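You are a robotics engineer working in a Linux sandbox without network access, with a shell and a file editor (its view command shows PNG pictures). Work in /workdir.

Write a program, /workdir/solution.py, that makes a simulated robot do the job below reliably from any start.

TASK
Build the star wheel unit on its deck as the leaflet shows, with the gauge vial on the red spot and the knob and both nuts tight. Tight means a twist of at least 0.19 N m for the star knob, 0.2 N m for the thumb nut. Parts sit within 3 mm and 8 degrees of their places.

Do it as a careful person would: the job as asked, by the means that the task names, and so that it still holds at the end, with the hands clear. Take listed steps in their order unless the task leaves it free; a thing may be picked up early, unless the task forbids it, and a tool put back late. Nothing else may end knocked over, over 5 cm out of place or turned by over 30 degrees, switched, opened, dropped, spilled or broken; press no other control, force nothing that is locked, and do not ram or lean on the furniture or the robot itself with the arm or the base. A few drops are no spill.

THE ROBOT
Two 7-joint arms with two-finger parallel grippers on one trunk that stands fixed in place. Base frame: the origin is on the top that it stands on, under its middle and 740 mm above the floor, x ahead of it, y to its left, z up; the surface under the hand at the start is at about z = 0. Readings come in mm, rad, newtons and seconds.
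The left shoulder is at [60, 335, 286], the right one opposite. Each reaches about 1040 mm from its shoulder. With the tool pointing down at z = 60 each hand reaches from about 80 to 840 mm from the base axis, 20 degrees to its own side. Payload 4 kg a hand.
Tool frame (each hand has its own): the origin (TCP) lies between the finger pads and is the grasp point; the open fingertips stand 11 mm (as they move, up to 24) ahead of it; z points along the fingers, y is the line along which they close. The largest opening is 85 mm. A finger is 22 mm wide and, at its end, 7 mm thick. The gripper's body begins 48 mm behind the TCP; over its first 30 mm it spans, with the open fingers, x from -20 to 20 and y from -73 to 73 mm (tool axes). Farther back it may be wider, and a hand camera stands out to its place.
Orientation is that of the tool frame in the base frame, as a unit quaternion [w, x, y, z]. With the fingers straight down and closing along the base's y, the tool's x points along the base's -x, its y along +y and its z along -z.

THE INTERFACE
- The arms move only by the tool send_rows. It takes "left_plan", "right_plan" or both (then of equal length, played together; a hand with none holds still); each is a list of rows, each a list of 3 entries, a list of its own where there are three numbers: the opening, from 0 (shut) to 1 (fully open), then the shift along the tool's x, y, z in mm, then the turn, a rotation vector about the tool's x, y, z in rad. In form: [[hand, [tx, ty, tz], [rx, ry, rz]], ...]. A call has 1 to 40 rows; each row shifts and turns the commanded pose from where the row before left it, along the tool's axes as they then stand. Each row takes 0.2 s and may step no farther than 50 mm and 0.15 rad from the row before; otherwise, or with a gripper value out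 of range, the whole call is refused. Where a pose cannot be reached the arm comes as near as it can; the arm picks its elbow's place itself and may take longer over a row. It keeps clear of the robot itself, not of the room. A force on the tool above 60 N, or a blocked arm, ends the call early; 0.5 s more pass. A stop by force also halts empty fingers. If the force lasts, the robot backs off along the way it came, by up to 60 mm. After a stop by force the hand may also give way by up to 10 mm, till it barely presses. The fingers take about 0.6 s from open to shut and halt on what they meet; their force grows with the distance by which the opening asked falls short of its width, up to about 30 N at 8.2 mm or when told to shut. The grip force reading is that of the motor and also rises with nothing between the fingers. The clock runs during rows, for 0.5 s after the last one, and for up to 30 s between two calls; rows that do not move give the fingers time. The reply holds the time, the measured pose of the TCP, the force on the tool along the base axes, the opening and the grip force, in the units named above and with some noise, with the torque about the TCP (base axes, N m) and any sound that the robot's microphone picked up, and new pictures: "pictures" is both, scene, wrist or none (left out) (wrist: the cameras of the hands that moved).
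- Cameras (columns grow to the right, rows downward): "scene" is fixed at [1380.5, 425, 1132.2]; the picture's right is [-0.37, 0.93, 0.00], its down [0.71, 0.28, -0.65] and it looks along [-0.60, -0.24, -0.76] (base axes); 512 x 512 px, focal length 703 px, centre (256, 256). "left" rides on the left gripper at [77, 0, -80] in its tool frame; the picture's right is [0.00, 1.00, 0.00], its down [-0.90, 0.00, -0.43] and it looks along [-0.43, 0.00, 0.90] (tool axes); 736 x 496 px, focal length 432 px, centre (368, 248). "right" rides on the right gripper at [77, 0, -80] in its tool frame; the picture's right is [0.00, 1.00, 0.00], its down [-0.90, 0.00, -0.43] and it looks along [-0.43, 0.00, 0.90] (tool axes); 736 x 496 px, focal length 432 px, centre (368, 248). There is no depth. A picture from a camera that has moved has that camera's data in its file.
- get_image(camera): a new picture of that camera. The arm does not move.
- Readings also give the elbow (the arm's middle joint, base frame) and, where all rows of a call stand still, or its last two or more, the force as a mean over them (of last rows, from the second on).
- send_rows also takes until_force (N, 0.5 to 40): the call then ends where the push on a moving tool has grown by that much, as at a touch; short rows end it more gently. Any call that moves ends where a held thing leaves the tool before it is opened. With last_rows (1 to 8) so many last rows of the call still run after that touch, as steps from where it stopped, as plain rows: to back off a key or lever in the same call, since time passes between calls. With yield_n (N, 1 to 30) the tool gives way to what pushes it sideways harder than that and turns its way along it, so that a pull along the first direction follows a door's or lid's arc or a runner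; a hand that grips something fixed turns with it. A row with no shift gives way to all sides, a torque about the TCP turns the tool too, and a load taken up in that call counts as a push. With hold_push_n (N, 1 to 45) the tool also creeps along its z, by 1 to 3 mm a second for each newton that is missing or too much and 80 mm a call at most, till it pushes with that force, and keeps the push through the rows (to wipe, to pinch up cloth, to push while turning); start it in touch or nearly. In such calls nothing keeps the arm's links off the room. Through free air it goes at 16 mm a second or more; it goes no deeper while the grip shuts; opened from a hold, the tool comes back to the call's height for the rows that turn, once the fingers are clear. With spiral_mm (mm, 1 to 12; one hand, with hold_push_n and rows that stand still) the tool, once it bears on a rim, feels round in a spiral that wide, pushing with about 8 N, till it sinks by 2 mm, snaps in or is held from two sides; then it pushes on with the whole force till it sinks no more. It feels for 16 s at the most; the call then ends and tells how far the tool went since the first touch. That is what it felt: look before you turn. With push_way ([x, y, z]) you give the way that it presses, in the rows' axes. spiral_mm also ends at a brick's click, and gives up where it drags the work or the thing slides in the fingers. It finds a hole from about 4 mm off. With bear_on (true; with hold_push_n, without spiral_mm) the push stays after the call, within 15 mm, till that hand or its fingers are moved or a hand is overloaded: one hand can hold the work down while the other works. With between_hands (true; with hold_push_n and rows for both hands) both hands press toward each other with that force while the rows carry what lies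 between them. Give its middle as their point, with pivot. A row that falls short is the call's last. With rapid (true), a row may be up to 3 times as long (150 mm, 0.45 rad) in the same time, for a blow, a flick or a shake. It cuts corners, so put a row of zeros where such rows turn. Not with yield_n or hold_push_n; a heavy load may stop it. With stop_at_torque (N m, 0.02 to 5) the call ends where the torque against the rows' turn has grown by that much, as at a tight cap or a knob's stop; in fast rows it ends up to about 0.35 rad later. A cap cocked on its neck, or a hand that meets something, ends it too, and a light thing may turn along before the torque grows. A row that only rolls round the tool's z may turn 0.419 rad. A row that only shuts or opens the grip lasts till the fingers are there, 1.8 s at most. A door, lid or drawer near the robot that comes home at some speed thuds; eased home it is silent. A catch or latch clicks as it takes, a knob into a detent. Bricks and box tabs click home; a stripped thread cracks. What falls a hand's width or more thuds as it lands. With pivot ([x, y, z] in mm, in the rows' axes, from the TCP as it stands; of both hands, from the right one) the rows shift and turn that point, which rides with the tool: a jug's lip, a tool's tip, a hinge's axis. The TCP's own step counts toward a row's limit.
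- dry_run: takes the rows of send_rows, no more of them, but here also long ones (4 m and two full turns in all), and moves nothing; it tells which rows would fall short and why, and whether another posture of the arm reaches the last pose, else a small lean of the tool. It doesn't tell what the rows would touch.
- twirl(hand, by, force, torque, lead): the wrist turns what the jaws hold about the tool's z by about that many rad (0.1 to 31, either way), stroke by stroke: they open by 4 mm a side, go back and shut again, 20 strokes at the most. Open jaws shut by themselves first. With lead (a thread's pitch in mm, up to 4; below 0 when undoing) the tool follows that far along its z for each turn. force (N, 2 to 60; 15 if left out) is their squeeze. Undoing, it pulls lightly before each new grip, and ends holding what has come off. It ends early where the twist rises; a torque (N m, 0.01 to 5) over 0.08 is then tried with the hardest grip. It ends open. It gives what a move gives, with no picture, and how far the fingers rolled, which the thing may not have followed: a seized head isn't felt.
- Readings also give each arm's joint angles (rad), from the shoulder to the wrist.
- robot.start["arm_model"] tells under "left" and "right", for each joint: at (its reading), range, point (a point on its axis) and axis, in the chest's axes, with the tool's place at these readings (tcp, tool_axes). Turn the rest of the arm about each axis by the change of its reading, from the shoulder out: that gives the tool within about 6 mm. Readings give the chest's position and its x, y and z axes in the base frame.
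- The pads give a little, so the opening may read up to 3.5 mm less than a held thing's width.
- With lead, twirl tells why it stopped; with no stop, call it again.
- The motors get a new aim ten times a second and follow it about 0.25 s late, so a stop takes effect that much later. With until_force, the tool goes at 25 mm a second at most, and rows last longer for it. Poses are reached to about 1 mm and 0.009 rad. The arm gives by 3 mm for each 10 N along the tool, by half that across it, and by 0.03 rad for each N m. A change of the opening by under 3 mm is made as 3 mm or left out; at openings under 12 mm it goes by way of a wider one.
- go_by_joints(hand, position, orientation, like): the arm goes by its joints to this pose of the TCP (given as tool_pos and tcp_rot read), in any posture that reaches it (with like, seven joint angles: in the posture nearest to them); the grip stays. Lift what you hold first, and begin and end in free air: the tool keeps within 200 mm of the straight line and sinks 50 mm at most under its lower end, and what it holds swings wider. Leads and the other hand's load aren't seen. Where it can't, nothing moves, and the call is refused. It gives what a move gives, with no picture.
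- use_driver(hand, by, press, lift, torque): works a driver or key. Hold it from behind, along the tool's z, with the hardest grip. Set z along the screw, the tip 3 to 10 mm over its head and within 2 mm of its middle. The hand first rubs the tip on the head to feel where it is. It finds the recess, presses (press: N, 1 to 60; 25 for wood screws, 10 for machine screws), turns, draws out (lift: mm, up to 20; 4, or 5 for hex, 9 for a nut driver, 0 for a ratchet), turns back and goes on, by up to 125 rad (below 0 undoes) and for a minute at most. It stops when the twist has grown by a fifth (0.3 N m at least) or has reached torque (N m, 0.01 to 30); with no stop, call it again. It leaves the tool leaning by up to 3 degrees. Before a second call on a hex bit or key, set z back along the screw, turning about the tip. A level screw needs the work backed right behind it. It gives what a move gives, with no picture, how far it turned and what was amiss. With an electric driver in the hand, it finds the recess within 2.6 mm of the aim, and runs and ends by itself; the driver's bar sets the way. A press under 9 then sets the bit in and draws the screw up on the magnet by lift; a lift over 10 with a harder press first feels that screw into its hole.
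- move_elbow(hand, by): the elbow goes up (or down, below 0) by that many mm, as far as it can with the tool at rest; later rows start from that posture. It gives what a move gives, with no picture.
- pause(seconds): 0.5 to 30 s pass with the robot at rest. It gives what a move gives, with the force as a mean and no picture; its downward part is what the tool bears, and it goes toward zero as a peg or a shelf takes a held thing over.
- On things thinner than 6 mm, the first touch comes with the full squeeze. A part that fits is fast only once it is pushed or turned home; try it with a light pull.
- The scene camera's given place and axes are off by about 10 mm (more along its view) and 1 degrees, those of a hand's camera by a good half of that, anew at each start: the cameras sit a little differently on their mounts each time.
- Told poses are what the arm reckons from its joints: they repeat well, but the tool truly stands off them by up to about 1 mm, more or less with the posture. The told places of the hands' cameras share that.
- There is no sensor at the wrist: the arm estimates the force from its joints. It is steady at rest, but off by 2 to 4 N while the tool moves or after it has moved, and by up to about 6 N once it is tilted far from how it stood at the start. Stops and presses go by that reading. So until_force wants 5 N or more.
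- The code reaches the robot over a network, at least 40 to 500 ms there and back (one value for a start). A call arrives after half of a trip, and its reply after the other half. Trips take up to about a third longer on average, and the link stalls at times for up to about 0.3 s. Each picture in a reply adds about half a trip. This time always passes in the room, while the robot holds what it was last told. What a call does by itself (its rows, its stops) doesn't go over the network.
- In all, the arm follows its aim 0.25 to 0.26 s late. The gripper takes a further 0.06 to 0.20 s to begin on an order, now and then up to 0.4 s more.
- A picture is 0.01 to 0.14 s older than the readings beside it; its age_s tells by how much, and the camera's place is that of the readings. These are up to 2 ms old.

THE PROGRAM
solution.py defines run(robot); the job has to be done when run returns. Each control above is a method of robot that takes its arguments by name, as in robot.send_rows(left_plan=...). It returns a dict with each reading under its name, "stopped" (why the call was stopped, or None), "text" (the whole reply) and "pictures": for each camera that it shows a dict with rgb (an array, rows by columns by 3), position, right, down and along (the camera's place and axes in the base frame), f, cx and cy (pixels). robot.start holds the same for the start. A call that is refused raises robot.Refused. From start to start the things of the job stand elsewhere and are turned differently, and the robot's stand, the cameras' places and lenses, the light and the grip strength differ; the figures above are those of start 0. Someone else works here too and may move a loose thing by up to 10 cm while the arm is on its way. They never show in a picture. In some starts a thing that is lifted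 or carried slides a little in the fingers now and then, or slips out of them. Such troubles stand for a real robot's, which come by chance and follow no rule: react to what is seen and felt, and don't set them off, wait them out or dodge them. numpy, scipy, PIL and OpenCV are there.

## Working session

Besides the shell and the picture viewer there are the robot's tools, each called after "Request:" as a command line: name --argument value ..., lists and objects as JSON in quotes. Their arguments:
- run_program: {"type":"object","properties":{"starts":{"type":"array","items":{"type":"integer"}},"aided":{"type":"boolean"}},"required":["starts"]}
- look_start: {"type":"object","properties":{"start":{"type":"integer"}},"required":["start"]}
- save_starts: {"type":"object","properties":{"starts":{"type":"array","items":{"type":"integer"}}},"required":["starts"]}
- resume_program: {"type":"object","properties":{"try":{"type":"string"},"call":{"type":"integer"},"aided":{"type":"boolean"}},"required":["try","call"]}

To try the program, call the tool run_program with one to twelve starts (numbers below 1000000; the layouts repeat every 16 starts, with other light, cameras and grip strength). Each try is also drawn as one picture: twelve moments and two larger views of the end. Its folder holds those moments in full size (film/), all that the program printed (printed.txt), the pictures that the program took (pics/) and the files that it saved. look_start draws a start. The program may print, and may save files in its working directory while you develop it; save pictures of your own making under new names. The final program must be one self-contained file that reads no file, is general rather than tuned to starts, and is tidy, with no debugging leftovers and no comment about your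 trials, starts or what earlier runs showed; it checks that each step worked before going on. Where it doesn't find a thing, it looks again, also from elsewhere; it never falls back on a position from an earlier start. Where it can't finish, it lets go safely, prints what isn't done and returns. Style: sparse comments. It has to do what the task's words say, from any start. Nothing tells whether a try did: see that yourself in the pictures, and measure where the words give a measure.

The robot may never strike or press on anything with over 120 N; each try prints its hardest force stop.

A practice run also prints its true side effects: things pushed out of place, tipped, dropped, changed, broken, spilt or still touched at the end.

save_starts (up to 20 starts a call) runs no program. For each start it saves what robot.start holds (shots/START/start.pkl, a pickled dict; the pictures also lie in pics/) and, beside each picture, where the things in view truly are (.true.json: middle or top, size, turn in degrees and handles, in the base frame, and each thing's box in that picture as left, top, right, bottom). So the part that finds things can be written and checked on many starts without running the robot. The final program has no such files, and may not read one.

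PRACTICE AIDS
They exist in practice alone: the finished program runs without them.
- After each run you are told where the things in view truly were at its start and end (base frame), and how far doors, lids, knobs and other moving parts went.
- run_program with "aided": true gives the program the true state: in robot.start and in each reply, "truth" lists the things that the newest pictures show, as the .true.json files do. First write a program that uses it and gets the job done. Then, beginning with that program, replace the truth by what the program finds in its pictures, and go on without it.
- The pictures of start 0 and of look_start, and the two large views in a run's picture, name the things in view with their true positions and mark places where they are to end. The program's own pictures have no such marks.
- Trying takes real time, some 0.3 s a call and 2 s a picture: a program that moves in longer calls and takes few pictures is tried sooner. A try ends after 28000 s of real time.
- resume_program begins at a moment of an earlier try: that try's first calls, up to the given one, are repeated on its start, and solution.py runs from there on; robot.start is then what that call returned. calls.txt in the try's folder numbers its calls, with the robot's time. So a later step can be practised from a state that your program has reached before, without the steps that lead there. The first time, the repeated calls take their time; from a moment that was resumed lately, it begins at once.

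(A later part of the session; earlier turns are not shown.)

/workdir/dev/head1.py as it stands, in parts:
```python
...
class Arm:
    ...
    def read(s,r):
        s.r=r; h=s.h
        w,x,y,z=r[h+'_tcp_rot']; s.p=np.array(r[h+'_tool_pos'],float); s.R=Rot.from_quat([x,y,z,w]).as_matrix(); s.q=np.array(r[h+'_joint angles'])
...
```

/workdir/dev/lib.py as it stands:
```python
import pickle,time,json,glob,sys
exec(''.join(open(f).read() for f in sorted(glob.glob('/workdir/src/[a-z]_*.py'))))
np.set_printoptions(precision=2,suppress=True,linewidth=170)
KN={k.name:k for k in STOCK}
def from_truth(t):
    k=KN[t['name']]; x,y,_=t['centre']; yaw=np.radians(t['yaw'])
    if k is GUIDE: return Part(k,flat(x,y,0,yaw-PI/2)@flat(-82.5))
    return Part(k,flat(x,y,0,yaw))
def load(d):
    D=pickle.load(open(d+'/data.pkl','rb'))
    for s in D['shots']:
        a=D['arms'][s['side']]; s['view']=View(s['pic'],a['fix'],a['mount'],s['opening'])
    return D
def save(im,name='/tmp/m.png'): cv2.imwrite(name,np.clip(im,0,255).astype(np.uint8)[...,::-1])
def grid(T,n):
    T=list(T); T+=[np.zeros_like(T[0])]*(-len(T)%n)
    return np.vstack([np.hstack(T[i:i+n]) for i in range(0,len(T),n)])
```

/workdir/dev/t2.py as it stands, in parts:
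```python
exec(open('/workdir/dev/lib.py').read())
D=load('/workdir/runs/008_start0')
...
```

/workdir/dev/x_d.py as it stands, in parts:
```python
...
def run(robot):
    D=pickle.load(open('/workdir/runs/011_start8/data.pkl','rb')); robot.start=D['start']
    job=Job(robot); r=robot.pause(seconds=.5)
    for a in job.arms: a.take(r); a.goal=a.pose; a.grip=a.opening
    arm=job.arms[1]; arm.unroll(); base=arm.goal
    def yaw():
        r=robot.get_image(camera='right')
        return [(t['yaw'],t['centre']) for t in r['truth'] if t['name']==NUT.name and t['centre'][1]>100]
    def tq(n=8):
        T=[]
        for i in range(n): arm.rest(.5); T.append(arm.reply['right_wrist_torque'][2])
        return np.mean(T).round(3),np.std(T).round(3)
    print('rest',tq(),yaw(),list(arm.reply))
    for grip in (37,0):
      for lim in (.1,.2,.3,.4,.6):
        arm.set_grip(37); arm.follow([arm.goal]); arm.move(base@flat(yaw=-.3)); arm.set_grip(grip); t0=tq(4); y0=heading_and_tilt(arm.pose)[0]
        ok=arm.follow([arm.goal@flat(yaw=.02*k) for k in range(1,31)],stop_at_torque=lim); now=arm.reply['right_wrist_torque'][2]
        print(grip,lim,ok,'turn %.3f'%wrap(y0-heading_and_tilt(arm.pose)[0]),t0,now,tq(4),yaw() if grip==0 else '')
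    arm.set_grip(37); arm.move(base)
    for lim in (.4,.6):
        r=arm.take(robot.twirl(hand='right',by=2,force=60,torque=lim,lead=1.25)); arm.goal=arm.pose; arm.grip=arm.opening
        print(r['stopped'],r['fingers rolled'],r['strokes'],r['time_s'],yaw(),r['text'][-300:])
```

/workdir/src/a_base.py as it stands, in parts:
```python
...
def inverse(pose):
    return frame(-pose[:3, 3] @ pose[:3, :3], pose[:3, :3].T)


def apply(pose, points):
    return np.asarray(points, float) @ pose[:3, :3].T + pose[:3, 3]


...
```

Request:
run_program --starts '[17,18,19,20,21,31]' --aided true

```text
start 17: the program ran to its end; ended at 189 s after 74 calls; force stops 0; side effects: none; picture: runs/015_start17/film.png
truly, at the start (base frame, mm): bronze collar middle [510.0, 202.0, 5.0], turned -87.0 degrees; white star wheel middle [804.0, 127.0, 11.0], turned 154.0 degrees; black spacer middle [283.0, 251.0, 7.0], turned -42.0 degrees; blue star wheel middle [835.0, -46.0, 11.0], turned 174.0 degrees; curved guide middle [237.0, -125.0, 6.0], turned -173.0 degrees; red gauge vial middle [656.0, 199.0, 39.0], turned 145.0 degrees; clamp disc middle [532.0, -132.0, 5.0], turned 71.0 degrees; steel sleeve middle [560.0, 184.0, 11.0], turned 75.0 degrees; steel sleeve middle [259.0, -220.0, 11.0], turned 34.0 degrees; star knob middle [305.0, 19.0, 14.0], turned 54.0 degrees; thumb nut middle [405.0, -37.0, 13.0], turned -44.0 degrees; thumb nut middle [177.0, -18.0, 13.0], turned 76.0 degrees; leaflet middle [610.0, -290.0, 133.0], turned 179.0 degrees
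truly, at the end (base frame, mm): white star wheel middle [848.0, 101.0, 11.0], turned 155.0 degrees; black spacer middle [283.0, 251.0, 7.0], turned -42.0 degrees; blue star wheel middle [835.0, -46.0, 11.0], turned 174.0 degrees; curved guide middle [237.0, -125.0, 6.0], turned -173.0 degrees; red gauge vial middle [656.0, 199.0, 39.0], turned 145.0 degrees; clamp disc middle [532.0, -132.0, 5.0], turned 71.0 degrees; steel sleeve middle [560.0, 184.0, 11.0], turned 75.0 degrees; steel sleeve middle [259.0, -220.0, 11.0], turned 34.0 degrees; star knob middle [305.0, 19.0, 14.0], turned 54.0 degrees; thumb nut middle [405.0, -37.0, 13.0], turned -44.0 degrees; thumb nut middle [177.0, -18.0, 13.0], turned 76.0 degrees; leaflet middle [610.0, -290.0, 133.0], turned 179.0 degrees
left [-5.61 -1.69 -2.82] [-3.68 10.58  6.95] [550.14  -1.24  11.24] 89.9834013827587
right [-2.12  0.09 -4.87] [ 0.65 -0.61 -0.14] [549.37  -0.32  12.54] 90.08541550488461
leaflet [ 609.81 -292.23    0.54] 0.46153843

start 18: the program ran to its end; ended at 229 s after 75 calls; force stops 0; side effects: none; picture: runs/015_start18/film.png
truly, at the start (base frame, mm): bronze collar middle [346.0, 273.0, 5.0], turned 158.0 degrees; white star wheel middle [894.0, 132.0, 11.0], turned 168.0 degrees; black spacer middle [657.0, 160.0, 7.0], turned 56.0 degrees; blue star wheel middle [905.0, -93.0, 11.0], turned -30.0 degrees; curved guide middle [284.0, -197.0, 6.0], turned -98.0 degrees; red gauge vial middle [777.0, 127.0, 39.0], turned 112.0 degrees; clamp disc middle [513.0, -115.0, 5.0], turned -26.0 degrees; steel sleeve middle [231.0, -4.0, 11.0], turned 56.0 degrees; steel sleeve middle [328.0, 110.0, 11.0], turned -86.0 degrees; star knob middle [304.0, -33.0, 14.0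], turned 112.0 degrees; thumb nut middle [489.0, 244.0, 13.0], turned -6.0 degrees; thumb nut middle [356.0, 29.0, 13.0], turned 108.0 degrees; leaflet middle [598.0, -302.0, 133.0], turned 177.0 degrees
truly, at the end (base frame, mm): bronze collar middle [346.0, 273.0, 5.0], turned 158.0 degrees; white star wheel middle [894.0, 132.0, 11.0], turned 168.0 degrees; black spacer middle [657.0, 160.0, 7.0], turned 56.0 degrees; blue star wheel middle [905.0, -93.0, 11.0], turned -30.0 degrees; curved guide middle [284.0, -197.0, 6.0], turned -98.0 degrees; red gauge vial middle [777.0, 127.0, 39.0], turned 112.0 degrees; clamp disc middle [513.0, -115.0, 5.0], turned -26.0 degrees; steel sleeve middle [231.0, -4.0, 11.0], turned 56.0 degrees; steel sleeve middle [328.0, 110.0, 11.0], turned -86.0 degrees; star knob middle [304.0, -33.0, 14.0], turned 112.0 degrees; thumb nut middle [489.0, 244.0, 13.0], turned -6.0 degrees; thumb nut middle [356.0, 29.0, 13.0], turned 108.0 degrees; leaflet middle [598.0, -302.0, 133.0], turned 177.0 degrees
left [ 2.73 -1.34  6.9 ] [-1.79  1.12  8.84] [599.82   1.1   11.62] 90.04112170237225
right [-3.97 -1.09  4.17] [ 5.18 -2.96 -9.22] [600.1    0.79  12.27] 90.10709042821708
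leaflet [ 598.27 -303.18    0.27] 0.46153843

start 19: the program ran to its end; ended at 191 s after 76 calls; force stops 0; side effects: none; picture: runs/015_start19/film.png
truly, at the start (base frame, mm): bronze collar middle [418.0, 202.0, 5.0], turned -160.0 degrees; white star wheel middle [677.0, 222.0, 11.0], turned -179.0 degrees; black spacer middle [495.0, 187.0, 7.0], turned -74.0 degrees; blue star wheel middle [837.0, 34.0, 11.0], turned -123.0 degrees; red gauge vial middle [664.0, -31.0, 39.0], turned -27.0 degrees; clamp disc middle [273.0, -254.0, 5.0], turned 15.0 degrees; steel sleeve middle [326.0, -78.0, 11.0], turned -109.0 degrees; steel sleeve middle [340.0, 150.0, 11.0], turned 178.0 degrees; star knob middle [215.0, 145.0, 14.0], turned -9.0 degrees; thumb nut middle [524.0, -162.0, 13.0], turned -143.0 degrees; thumb nut middle [136.0, 58.0, 13.0], turned -54.0 degrees; leaflet middle [571.0, -294.0, 133.0], turned -180.0 degrees
truly, at the end (base frame, mm): white star wheel middle [677.0, 222.0, 11.0], turned -179.0 degrees; blue star wheel middle [837.0, 34.0, 11.0], turned -123.0 degrees; curved guide middle [178.0, -41.0, 6.0], turned -16.0 degrees; red gauge vial middle [664.0, -31.0, 39.0], turned -27.0 degrees; clamp disc middle [273.0, -254.0, 5.0], turned 15.0 degrees; steel sleeve middle [326.0, -78.0, 11.0], turned -109.0 degrees; steel sleeve middle [340.0, 150.0, 11.0], turned 178.0 degrees; star knob middle [215.0, 145.0, 14.0], turned -9.0 degrees; thumb nut middle [524.0, -162.0, 13.0], turned -143.0 degrees; thumb nut middle [136.0, 58.0, 13.0], turned -54.0 degrees
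left [-1.42  1.19 -0.53] [-0.24  3.37 -1.82] [500.82  -1.01  12.17] 90.1637799309425
right [ 0.29 -4.72 -1.94] [ 1.63  1.03 -0.19] [499.6    0.24  12.41] 90.03388646210206
leaflet [ 565.77 -291.72    0.41] 0.46153843

start 20: the program ran to its end; ended at 190 s after 74 calls; force stops 0; side effects: none; picture: runs/015_start20/film.png
truly, at the start (base frame, mm): bronze collar middle [381.0, 201.0, 5.0], turned -42.0 degrees; white star wheel middle [620.0, 291.0, 11.0], turned 88.0 degrees; black spacer middle [409.0, -122.0, 7.0], turned -19.0 degrees; blue star wheel middle [792.0, 6.0, 11.0], turned 148.0 degrees; curved guide middle [158.0, -111.0, 6.0], turned 64.0 degrees; red gauge vial middle [884.0, -138.0, 39.0], turned -5.0 degrees; clamp disc middle [488.0, 185.0, 5.0], turned -140.0 degrees; steel sleeve middle [274.0, -11.0, 11.0], turned -98.0 degrees; steel sleeve middle [406.0, -52.0, 11.0], turned 167.0 degrees; star knob middle [334.0, -38.0, 14.0], turned -135.0 degrees; thumb nut middle [318.0, 120.0, 13.0], turned 75.0 degrees; thumb nut middle [220.0, 86.0, 13.0], turned 100.0 degrees; leaflet middle [550.0, -288.0, 133.0], turned -180.0 degrees
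truly, at the end (base frame, mm): white star wheel middle [693.0, 279.0, 11.0], turned 87.0 degrees; black spacer middle [409.0, -122.0, 7.0], turned -19.0 degrees; blue star wheel middle [792.0, 6.0, 11.0], turned 148.0 degrees; curved guide middle [158.0, -111.0, 6.0], turned 64.0 degrees; red gauge vial middle [884.0, -138.0, 39.0], turned -5.0 degrees; clamp disc middle [488.0, 185.0, 5.0], turned -140.0 degrees; steel sleeve middle [274.0, -11.0, 11.0], turned -98.0 degrees; steel sleeve middle [406.0, -52.0, 11.0], turned 167.0 degrees; star knob middle [334.0, -38.0, 14.0], turned -135.0 degrees; thumb nut middle [318.0, 120.0, 13.0], turned 75.0 degrees; thumb nut middle [220.0, 86.0, 13.0], turned 100.0 degrees; leaflet middle [550.0, -288.0, 133.0], turned -180.0 degrees
left [ 5.25 -0.78  3.27] [  4.05   0.44 -15.79] [549.87   1.24  12.23] 90.06772461576256
right [  0.97  -5.68 -10.5 ] [-0.02  1.29 -2.64] [550.02  -0.58  12.97] 89.95697806052185
leaflet [ 553.4  -292.55    0.97] 0.46153843

start 21: the program ran to its end; ended at 193 s after 76 calls; force stops 0; side effects: none; picture: runs/015_start21/film.png
truly, at the start (base frame, mm): bronze collar middle [543.0, 192.0, 5.0], turned -91.0 degrees; white star wheel middle [759.0, 212.0, 11.0], turned 101.0 degrees; black spacer middle [361.0, 77.0, 7.0], turned 37.0 degrees; blue star wheel middle [847.0, -35.0, 11.0], turned 42.0 degrees; curved guide middle [294.0, -131.0, 6.0], turned 164.0 degrees; red gauge vial middle [880.0, 223.0, 39.0], turned -100.0 degrees; clamp disc middle [372.0, -330.0, 5.0], turned -20.0 degrees; steel sleeve middle [309.0, 223.0, 11.0], turned -15.0 degrees; star knob middle [463.0, 244.0, 14.0], turned -96.0 degrees; thumb nut middle [428.0, 64.0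, 13.0], turned -10.0 degrees; thumb nut middle [168.0, -35.0, 13.0], turned -110.0 degrees; leaflet middle [684.0, -243.0, 133.0], turned -179.0 degrees
truly, at the end (base frame, mm): bronze collar middle [543.0, 192.0, 5.0], turned -91.0 degrees; white star wheel middle [759.0, 212.0, 11.0], turned 101.0 degrees; black spacer middle [361.0, 77.0, 7.0], turned 37.0 degrees; blue star wheel middle [847.0, -35.0, 11.0], turned 42.0 degrees; curved guide middle [294.0, -131.0, 6.0], turned 164.0 degrees; red gauge vial middle [880.0, 223.0, 39.0], turned -100.0 degrees; clamp disc middle [372.0, -330.0, 5.0], turned -20.0 degrees; steel sleeve middle [304.0, 51.0, 11.0], turned 163.0 degrees; steel sleeve middle [309.0, 223.0, 11.0], turned -15.0 degrees; star knob middle [463.0, 244.0, 14.0], turned -96.0 degrees; thumb nut middle [428.0, 64.0, 13.0], turned -10.0 degrees
left [  3.48   5.82 -12.44] [-7.73 -1.14 -6.61] [599.52  -0.15  11.3 ] 90.05530535382984
right [ 3.47 -5.93  2.06] [-3.07 -2.9   9.33] [599.78  -0.54  12.21] 89.91616276460412
leaflet [ 683.42 -244.67    0.21] 0.59615386

start 31: the program ran to its end; ended at 189 s after 71 calls; force stops 0; side effects: none; picture: runs/015_start31/film.png
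truly, at the start (base frame, mm): bronze collar middle [358.0, -130.0, 5.0], turned 117.0 degrees; white star wheel middle [230.0, 305.0, 11.0], turned 137.0 degrees; black spacer middle [478.0, -74.0, 7.0], turned 21.0 degrees; blue star wheel middle [422.0, 294.0, 11.0], turned 109.0 degrees; curved guide middle [608.0, -281.0, 6.0], turned 179.0 degrees; red gauge vial middle [398.0, 499.0, 39.0], turned -156.0 degrees; clamp disc middle [171.0, -81.0, 5.0], turned 174.0 degrees; steel sleeve middle [190.0, -237.0, 11.0], turned 20.0 degrees; steel sleeve middle [374.0, -251.0, 11.0], turned -15.0 degrees; star knob middle [271.0, -386.0, 14.0], turned 134.0 degrees; thumb nut middle [447.0, -238.0, 13.0], turned -103.0 degrees; thumb nut middle [254.0, -255.0, 13.0], turned 127.0 degrees; leaflet middle [633.0, 43.0, 133.0], turned -88.0 degrees
truly, at the end (base frame, mm): bronze collar middle [358.0, -130.0, 5.0], turned 117.0 degrees; white star wheel middle [230.0, 305.0, 11.0], turned 137.0 degrees; black spacer middle [478.0, -74.0, 7.0], turned 21.0 degrees; blue star wheel middle [422.0, 294.0, 11.0], turned 109.0 degrees; curved guide middle [608.0, -281.0, 6.0], turned 179.0 degrees; red gauge vial middle [398.0, 499.0, 39.0], turned -156.0 degrees; clamp disc middle [171.0, -81.0, 5.0], turned 174.0 degrees; steel sleeve middle [190.0, -237.0, 11.0], turned 20.0 degrees; steel sleeve middle [374.0, -251.0, 11.0], turned -15.0 degrees; star knob middle [271.0, -386.0, 14.0], turned 134.0 degrees; thumb nut middle [447.0, -238.0, 13.0], turned -103.0 degrees; thumb nut middle [254.0, -255.0, 13.0], turned 127.0 degrees; leaflet middle [633.0, 43.0, 133.0], turned -88.0 degrees
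left [-0.64  7.8  -1.87] [-5.    0.94  5.56] [349.86  49.2   11.61] -179.99919845087115
right [-2.79 -2.07  7.05] [-0.28  3.92  1.76] [349.43  50.48  12.81] -179.9762703697809
leaflet [633.4   47.     0.81] 0.5123674
no plan star knob
```

Request:
run_program --starts '[22,23,25,26,27,28,29,30]' --aided true

```text
start 22: the program ran to its end; ended at 175 s after 76 calls; force stops 0; side effects: none; picture: runs/016_start22/film.png
truly, at the start (base frame, mm): bronze collar middle [558.0, 293.0, 5.0], turned 82.0 degrees; white star wheel middle [802.0, 176.0, 11.0], turned 2.0 degrees; black spacer middle [408.0, -71.0, 7.0], turned -7.0 degrees; blue star wheel middle [825.0, -87.0, 11.0], turned 153.0 degrees; curved guide middle [259.0, -142.0, 6.0], turned 119.0 degrees; red gauge vial middle [973.0, -215.0, 39.0], turned -5.0 degrees; clamp disc middle [401.0, 49.0, 5.0], turned -88.0 degrees; steel sleeve middle [258.0, 123.0, 11.0], turned 152.0 degrees; steel sleeve middle [303.0, 62.0, 11.0], turned 136.0 degrees; star knob middle [419.0, 206.0, 14.0], turned 16.0 degrees; thumb nut middle [474.0, -168.0, 13.0], turned 75.0 degrees; thumb nut middle [162.0, 2.0, 13.0], turned 128.0 degrees
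truly, at the end (base frame, mm): bronze collar middle [558.0, 293.0, 5.0], turned 82.0 degrees; white star wheel middle [802.0, 176.0, 11.0], turned 2.0 degrees; black spacer middle [408.0, -71.0, 7.0], turned -7.0 degrees; blue star wheel middle [825.0, -87.0, 11.0], turned 153.0 degrees; curved guide middle [259.0, -142.0, 6.0], turned 119.0 degrees; red gauge vial middle [973.0, -215.0, 39.0], turned -5.0 degrees; clamp disc middle [401.0, 49.0, 5.0], turned -88.0 degrees; steel sleeve middle [303.0, 62.0, 11.0], turned 136.0 degrees; star knob middle [419.0, 206.0, 14.0], turned 16.0 degrees; thumb nut middle [474.0, -168.0, 13.0], turned 75.0 degrees; thumb nut middle [162.0, 2.0, 13.0], turned 128.0 degrees; format log book middle [1100.0, -280.0, 8.0], turned -175.0 degrees; leaflet middle [678.0, -313.0, 133.0], turned -180.0 degrees
left [-6.07  4.79 -2.42] [  6.95 -11.55  -2.25] [599.98   1.4   11.91] 90.10543291779092
right [ 5.02  2.45 11.78] [2.93 0.85 1.37] [599.68   0.73  12.28] 89.99670230507832
leaflet [ 677.66 -311.28    0.28] 0.4038461

start 23: the program ran to its end; ended at 174 s after 75 calls; force stops 0; side effects: none; picture: runs/016_start23/film.png
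truly, at the start (base frame, mm): bronze collar middle [572.0, 184.0, 5.0], turned 92.0 degrees; white star wheel middle [827.0, 128.0, 11.0], turned 9.0 degrees; black spacer middle [408.0, 27.0, 7.0], turned -74.0 degrees; blue star wheel middle [916.0, -49.0, 11.0], turned -179.0 degrees; curved guide middle [298.0, -135.0, 6.0], turned 168.0 degrees; red gauge vial middle [762.0, -126.0, 39.0], turned -113.0 degrees; clamp disc middle [608.0, -143.0, 5.0], turned 78.0 degrees; steel sleeve middle [660.0, 172.0, 11.0], turned 162.0 degrees; steel sleeve middle [275.0, 7.0, 11.0], turned 35.0 degrees; star knob middle [208.0, 43.0, 14.0], turned -58.0 degrees; thumb nut middle [347.0, -17.0, 13.0], turned -74.0 degrees; thumb nut middle [455.0, 196.0, 13.0], turned 103.0 degrees; leaflet middle [651.0, -298.0, 133.0], turned 179.0 degrees
truly, at the end (base frame, mm): bronze collar middle [572.0, 184.0, 5.0], turned 92.0 degrees; white star wheel middle [827.0, 128.0, 11.0], turned 9.0 degrees; black spacer middle [408.0, 27.0, 7.0], turned -74.0 degrees; blue star wheel middle [916.0, -49.0, 11.0], turned -179.0 degrees; curved guide middle [298.0, -135.0, 6.0], turned 168.0 degrees; red gauge vial middle [762.0, -126.0, 39.0], turned -113.0 degrees; clamp disc middle [608.0, -143.0, 5.0], turned 78.0 degrees; steel sleeve middle [275.0, 7.0, 11.0], turned 35.0 degrees; star knob middle [208.0, 43.0, 14.0], turned -58.0 degrees; thumb nut middle [347.0, -17.0, 13.0], turned -74.0 degrees; thumb nut middle [455.0, 196.0, 13.0], turned 103.0 degrees
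left [ -2.07   3.77 -14.81] [-7.52 -5.   -8.73] [600.     0.47  11.92] 89.98632333751208
right [-2.18  2.96 -1.59] [1.03 2.78 3.6 ] [599.41   0.41  12.35] 89.965893397059
leaflet [ 653.23 -299.62    0.35] 0.42307693

start 25: the program ran to its end; ended at 177 s after 74 calls; force stops 0; side effects: none; picture: runs/016_start25/film.png
truly, at the start (base frame, mm): bronze collar middle [273.0, 125.0, 5.0], turned 132.0 degrees; white star wheel middle [706.0, 248.0, 11.0], turned -75.0 degrees; black spacer middle [373.0, 68.0, 7.0], turned -178.0 degrees; blue star wheel middle [842.0, -11.0, 11.0], turned 159.0 degrees; curved guide middle [311.0, -121.0, 6.0], turned 168.0 degrees; red gauge vial middle [979.0, -27.0, 39.0], turned -107.0 degrees; clamp disc middle [358.0, -19.0, 5.0], turned -109.0 degrees; steel sleeve middle [599.0, 216.0, 11.0], turned 12.0 degrees; steel sleeve middle [416.0, 16.0, 11.0], turned 131.0 degrees; star knob middle [268.0, 221.0, 14.0], turned 71.0 degrees; thumb nut middle [276.0, -218.0, 13.0], turned -157.0 degrees; thumb nut middle [523.0, -137.0, 13.0], turned -180.0 degrees; leaflet middle [621.0, -295.0, 133.0], turned -180.0 degrees
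truly, at the end (base frame, mm): bronze collar middle [273.0, 125.0, 5.0], turned 132.0 degrees; white star wheel middle [706.0, 248.0, 11.0], turned -75.0 degrees; black spacer middle [373.0, 68.0, 7.0], turned -178.0 degrees; blue star wheel middle [842.0, -11.0, 11.0], turned 159.0 degrees; curved guide middle [311.0, -121.0, 6.0], turned 168.0 degrees; red gauge vial middle [979.0, -27.0, 39.0], turned -107.0 degrees; clamp disc middle [432.0, -61.0, 5.0], turned -109.0 degrees; steel sleeve middle [416.0, 16.0, 11.0], turned 131.0 degrees; star knob middle [268.0, 221.0, 14.0], turned 71.0 degrees; thumb nut middle [276.0, -218.0, 13.0], turned -157.0 degrees; thumb nut middle [523.0, -137.0, 13.0], turned -180.0 degrees
left [ 7.11  4.05 10.43] [-8.11  6.98  7.62] [600.27  -0.27  11.57] 89.92251740852673
right [-2.98  0.87 -4.9 ] [-12.94 -11.22  -1.14] [599.3    1.53  12.13] 90.24517206214148
leaflet [ 618.57 -294.39    0.13] 0.43526933

start 26: the program ran to its end; ended at 202 s after 75 calls; force stops 0; side effects: none; picture: runs/016_start26/film.png
truly, at the start (base frame, mm): bronze collar middle [430.0, -126.0, 5.0], turned 144.0 degrees; white star wheel middle [748.0, 280.0, 11.0], turned 44.0 degrees; black spacer middle [325.0, 124.0, 7.0], turned -174.0 degrees; blue star wheel middle [853.0, -75.0, 11.0], turned -7.0 degrees; curved guide middle [291.0, -231.0, 6.0], turned 101.0 degrees; red gauge vial middle [792.0, 140.0, 39.0], turned -56.0 degrees; clamp disc middle [314.0, -44.0, 5.0], turned -26.0 degrees; steel sleeve middle [244.0, 128.0, 11.0], turned -140.0 degrees; steel sleeve middle [470.0, 281.0, 11.0], turned 27.0 degrees; star knob middle [176.0, 164.0, 14.0], turned -69.0 degrees; thumb nut middle [446.0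, 142.0, 13.0], turned 128.0 degrees; thumb nut middle [386.0, 72.0, 13.0], turned 168.0 degrees; leaflet middle [600.0, -289.0, 133.0], turned -180.0 degrees
truly, at the end (base frame, mm): bronze collar middle [430.0, -126.0, 5.0], turned 144.0 degrees; white star wheel middle [748.0, 280.0, 11.0], turned 44.0 degrees; black spacer middle [325.0, 124.0, 7.0], turned -174.0 degrees; blue star wheel middle [853.0, -75.0, 11.0], turned -7.0 degrees; curved guide middle [291.0, -231.0, 6.0], turned 101.0 degrees; red gauge vial middle [792.0, 140.0, 39.0], turned -56.0 degrees; clamp disc middle [314.0, -44.0, 5.0], turned -26.0 degrees; steel sleeve middle [244.0, 128.0, 11.0], turned -140.0 degrees; steel sleeve middle [470.0, 281.0, 11.0], turned 27.0 degrees; star knob middle [176.0, 164.0, 14.0], turned -69.0 degrees; thumb nut middle [446.0, 142.0, 13.0], turned 128.0 degrees; thumb nut middle [386.0, 72.0, 13.0], turned 168.0 degrees
left [-1.27 -6.72 -3.35] [9.58 6.92 4.99] [600.45   0.98  12.22] 89.99572571406136
right [-3.06  1.59  2.03] [ 5.96  4.19 13.33] [600.81   0.09  12.68] 89.90504390217103
leaflet [ 600.34 -287.91    0.68] 0.48076925

start 27: the program ran to its end; ended at 193 s after 74 calls; force stops 0; side effects: none; picture: runs/016_start27/film.png
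truly, at the start (base frame, mm): bronze collar middle [385.0, -1.0, 5.0], turned -92.0 degrees; white star wheel middle [887.0, 180.0, 11.0], turned -44.0 degrees; black spacer middle [528.0, -143.0, 7.0], turned -82.0 degrees; blue star wheel middle [830.0, -85.0, 11.0], turned -57.0 degrees; curved guide middle [224.0, -201.0, 6.0], turned 6.0 degrees; red gauge vial middle [910.0, 40.0, 39.0], turned 45.0 degrees; clamp disc middle [194.0, -4.0, 5.0], turned 140.0 degrees; steel sleeve middle [750.0, 172.0, 11.0], turned -101.0 degrees; steel sleeve middle [231.0, 90.0, 11.0], turned 153.0 degrees; star knob middle [410.0, 145.0, 14.0], turned 162.0 degrees; thumb nut middle [317.0, -85.0, 13.0], turned -78.0 degrees; thumb nut middle [529.0, 174.0, 13.0], turned -124.0 degrees; leaflet middle [587.0, -294.0, 133.0], turned -179.0 degrees
truly, at the end (base frame, mm): bronze collar middle [385.0, -1.0, 5.0], turned -92.0 degrees; white star wheel middle [887.0, 180.0, 11.0], turned -44.0 degrees; black spacer middle [528.0, -143.0, 7.0], turned -82.0 degrees; blue star wheel middle [830.0, -85.0, 11.0], turned -57.0 degrees; curved guide middle [224.0, -201.0, 6.0], turned 6.0 degrees; red gauge vial middle [910.0, 40.0, 39.0], turned 45.0 degrees; clamp disc middle [194.0, -4.0, 5.0], turned 140.0 degrees; steel sleeve middle [750.0, 172.0, 11.0], turned -101.0 degrees; star knob middle [410.0, 145.0, 14.0], turned 162.0 degrees; thumb nut middle [317.0, -85.0, 13.0], turned -78.0 degrees; thumb nut middle [529.0, 174.0, 13.0], turned -124.0 degrees
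left [-2.58 -4.53 -0.55] [-6.51 -6.64  3.85] [599.96  -1.05  11.57] 89.99707878690043
right [ 2.41  5.34 13.25] [-9.49  7.9  -4.43] [599.81  -0.63  12.21] 89.94576510005105
leaflet [ 583.92 -296.58    0.21] 0.38461542

start 28: the program ran to its end; ended at 181 s after 75 calls; force stops 0; side effects: none; picture: runs/016_start28/film.png
truly, at the start (base frame, mm): bronze collar middle [276.0, 106.0, 5.0], turned -137.0 degrees; white star wheel middle [1000.0, 145.0, 11.0], turned 141.0 degrees; black spacer middle [433.0, 13.0, 7.0], turned 46.0 degrees; blue star wheel middle [826.0, -76.0, 11.0], turned -116.0 degrees; curved guide middle [244.0, -155.0, 6.0], turned -26.0 degrees; red gauge vial middle [874.0, 55.0, 39.0], turned 17.0 degrees; clamp disc middle [175.0, 184.0, 5.0], turned -162.0 degrees; steel sleeve middle [209.0, -48.0, 11.0], turned 39.0 degrees; steel sleeve middle [627.0, -140.0, 11.0], turned -11.0 degrees; star knob middle [542.0, -146.0, 14.0], turned 62.0 degrees; thumb nut middle [413.0, 76.0, 13.0], turned 26.0 degrees; thumb nut middle [459.0, -132.0, 13.0], turned -120.0 degrees; leaflet middle [661.0, -295.0, 133.0], turned -180.0 degrees
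truly, at the end (base frame, mm): bronze collar middle [276.0, 106.0, 5.0], turned -137.0 degrees; white star wheel middle [1000.0, 145.0, 11.0], turned 141.0 degrees; black spacer middle [433.0, 13.0, 7.0], turned 46.0 degrees; blue star wheel middle [826.0, -76.0, 11.0], turned -116.0 degrees; curved guide middle [244.0, -155.0, 6.0], turned -26.0 degrees; red gauge vial middle [874.0, 55.0, 39.0], turned 17.0 degrees; clamp disc middle [175.0, 184.0, 5.0], turned -162.0 degrees; steel sleeve middle [209.0, -48.0, 11.0], turned 39.0 degrees; steel sleeve middle [627.0, -140.0, 11.0], turned -11.0 degrees; star knob middle [542.0, -146.0, 14.0], turned 62.0 degrees; thumb nut middle [413.0, 76.0, 13.0], turned 26.0 degrees; thumb nut middle [459.0, -132.0, 13.0], turned -120.0 degrees
left [ 1.38 -1.14  1.37] [ 0.6   3.77 10.45] [599.75   0.06  11.41] 89.97953532105848
right [-2.23  5.96  3.78] [ 2.8  -2.31 -3.69] [599.79   1.12  12.22] 90.03423300696575
leaflet [ 662.37 -294.82    0.22] 0.40746436

start 29: the program ran to its end; ended at 188 s after 74 calls; force stops 0; side effects: none; picture: runs/016_start29/film.png
truly, at the start (base frame, mm): bronze collar middle [374.0, 38.0, 5.0], turned -163.0 degrees; white star wheel middle [757.0, 223.0, 11.0], turned 149.0 degrees; black spacer middle [521.0, 278.0, 7.0], turned -163.0 degrees; blue star wheel middle [854.0, 49.0, 11.0], turned -1.0 degrees; curved guide middle [241.0, -138.0, 6.0], turned 159.0 degrees; red gauge vial middle [879.0, -62.0, 39.0], turned 118.0 degrees; clamp disc middle [209.0, 76.0, 5.0], turned -69.0 degrees; steel sleeve middle [404.0, -49.0, 11.0], turned -12.0 degrees; steel sleeve middle [564.0, 176.0, 11.0], turned -18.0 degrees; star knob middle [298.0, 160.0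, 14.0], turned -34.0 degrees; thumb nut middle [713.0, -153.0, 13.0], turned -164.0 degrees; thumb nut middle [582.0, -159.0, 13.0], turned 67.0 degrees; leaflet middle [640.0, -314.0, 133.0], turned -179.0 degrees
truly, at the end (base frame, mm): bronze collar middle [374.0, 38.0, 5.0], turned -163.0 degrees; white star wheel middle [757.0, 223.0, 11.0], turned 149.0 degrees; blue star wheel middle [854.0, 49.0, 11.0], turned -1.0 degrees; curved guide middle [241.0, -138.0, 6.0], turned 159.0 degrees; red gauge vial middle [879.0, -62.0, 39.0], turned 118.0 degrees; clamp disc middle [209.0, 76.0, 5.0], turned -69.0 degrees; steel sleeve middle [404.0, -49.0, 11.0], turned -12.0 degrees; steel sleeve middle [564.0, 176.0, 11.0], turned -18.0 degrees; star knob middle [298.0, 160.0, 14.0], turned -34.0 degrees; thumb nut middle [713.0, -153.0, 13.0], turned -164.0 degrees; thumb nut middle [582.0, -159.0, 13.0], turned 67.0 degrees
left [-5.92  4.86 -5.48] [-0.02  5.12 -6.18] [599.69   0.92  12.32] 90.08114418278281
right [ 0.03 -5.15 -2.2 ] [-0.76 -7.85  0.25] [599.45   1.48  12.5 ] 90.05190561198255
leaflet [ 638.14 -314.46    0.5 ] 0.38461542

start 30: the program ran to its end; ended at 172 s after 72 calls; force stops 0; side effects: none; picture: runs/016_start30/film.png
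truly, at the start (base frame, mm): bronze collar middle [350.0, 78.0, 5.0], turned -94.0 degrees; white star wheel middle [779.0, 227.0, 11.0], turned 28.0 degrees; black spacer middle [535.0, 164.0, 7.0], turned 111.0 degrees; blue star wheel middle [966.0, 128.0, 11.0], turned -176.0 degrees; curved guide middle [209.0, -187.0, 6.0], turned 52.0 degrees; red gauge vial middle [885.0, -43.0, 39.0], turned 130.0 degrees; clamp disc middle [233.0, 234.0, 5.0], turned -5.0 degrees; steel sleeve middle [388.0, -80.0, 11.0], turned 143.0 degrees; steel sleeve middle [596.0, -113.0, 11.0], turned -39.0 degrees; star knob middle [355.0, -2.0, 14.0], turned -16.0 degrees; thumb nut middle [355.0, 145.0, 13.0], turned 43.0 degrees; thumb nut middle [146.0, 98.0, 13.0], turned 120.0 degrees; leaflet middle [609.0, -249.0, 133.0], turned 179.0 degrees
truly, at the end (base frame, mm): bronze collar middle [350.0, 78.0, 5.0], turned -94.0 degrees; white star wheel middle [779.0, 227.0, 11.0], turned 28.0 degrees; black spacer middle [535.0, 164.0, 7.0], turned 111.0 degrees; blue star wheel middle [966.0, 128.0, 11.0], turned -176.0 degrees; curved guide middle [209.0, -187.0, 6.0], turned 52.0 degrees; red gauge vial middle [885.0, -43.0, 39.0], turned 130.0 degrees; clamp disc middle [233.0, 234.0, 5.0], turned -5.0 degrees; steel sleeve middle [388.0, -80.0, 11.0], turned 143.0 degrees; steel sleeve middle [596.0, -113.0, 11.0], turned -39.0 degrees; star knob middle [355.0, -2.0, 14.0], turned -16.0 degrees; thumb nut middle [417.0, 112.0, 13.0], turned 45.0 degrees; thumb nut middle [146.0, 98.0, 13.0], turned 120.0 degrees
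left [  5.3    0.67 -10.17] [-1.61  3.99 10.7 ] [599.5   -0.01  11.74] 90.06562509140173
right [-0.17 -0.48 -8.8 ] [7.92 2.2  5.32] [599.71  -0.41  12.78] 89.95644207844906
leaflet [ 609.12 -248.38    0.78] 0.5769231
no plan thumb nut
```

```bash
du -sh /workdir/runs; df -h /workdir | tail -1
```

```text
1.4G	/workdir/runs
/dev/vda        252G  2.8G   79G   4% /
```

```bash
cd /workdir; cat > dev/t3.py <<'E'
exec(open('/workdir/dev/lib.py').read())
T=[]
for r in ('016_start22','016_start28','015_start31'):
  D=load('/workdir/runs/'+r)
  T+=[cv2.resize(np.asarray(s['pic']['rgb']),None,fx=.5,fy=.5,interpolation=cv2.INTER_AREA) for s in D['shots'] if s['tag']=='survey']
save(grid(T,5))
P=[]
for d in sorted(glob.glob('/workdir/runs/01[156]_*')):
    D=load(d); dk=D['arms']['left']['deck']
    for t in D['truth']:
        if t['name'] in KN: P.append(apply(inverse(dk),t['centre'])[:2])
    n=[sum(any(t['name']==u['name'] and np.hypot(*np.subtract(t['centre'],u['centre'])[:2])<3 for u in s['truth']) for s in D['shots'] if s['tag']=='survey') for t in D['truth'] if t['name'] in KN]
    print(d[-7:],n)
P=np.array(P); print(P.min(0),P.max(0))
E
python3 dev/t3.py
```

```text
_start0 [5, 5, 5, 5, 5, 5, 5, 5, 5, 5, 5, 5]
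_start8 [5, 5, 2, 5, 5, 5, 5, 5, 5, 2, 5, 1]
start17 [3, 5, 5, 5, 5, 5, 5, 5, 5, 5, 5, 5]
start18 [5, 5, 5, 5, 5, 5, 5, 5, 5, 5, 5, 5]
start19 [5, 5, 3, 5, 5, 5, 5, 5, 5, 5, 5, 5]
start20 [5, 5, 5, 5, 5, 5, 5, 5, 5, 5, 5, 5]
start21 [5, 5, 5, 5, 5, 5, 5, 5, 5, 5, 5, 5]
start31 [5, 5, 5, 5, 5, 5, 5, 5, 5, 5, 5, 5]
start22 [5, 5, 5, 5, 5, 5, 5, 5, 5, 5, 5, 5]
start23 [5, 5, 5, 5, 5, 5, 5, 4, 5, 5, 5, 5]
start25 [5, 5, 5, 5, 5, 5, 5, 3, 5, 5, 5, 5]
start26 [5, 5, 5, 5, 5, 5, 5, 5, 5, 5, 5, 5]
start27 [5, 5, 5, 5, 5, 5, 5, 5, 5, 5, 5, 5]
start28 [5, 5, 5, 5, 5, 5, 5, 5, 5, 5, 5, 5]
start29 [5, 5, 5, 5, 5, 5, 5, 5, 5, 5, 5, 5]
start30 [5, 5, 5, 5, 5, 5, 5, 5, 5, 5, 5, 5]
[-329.63 -449.8 ] [291.67 453.39]
```

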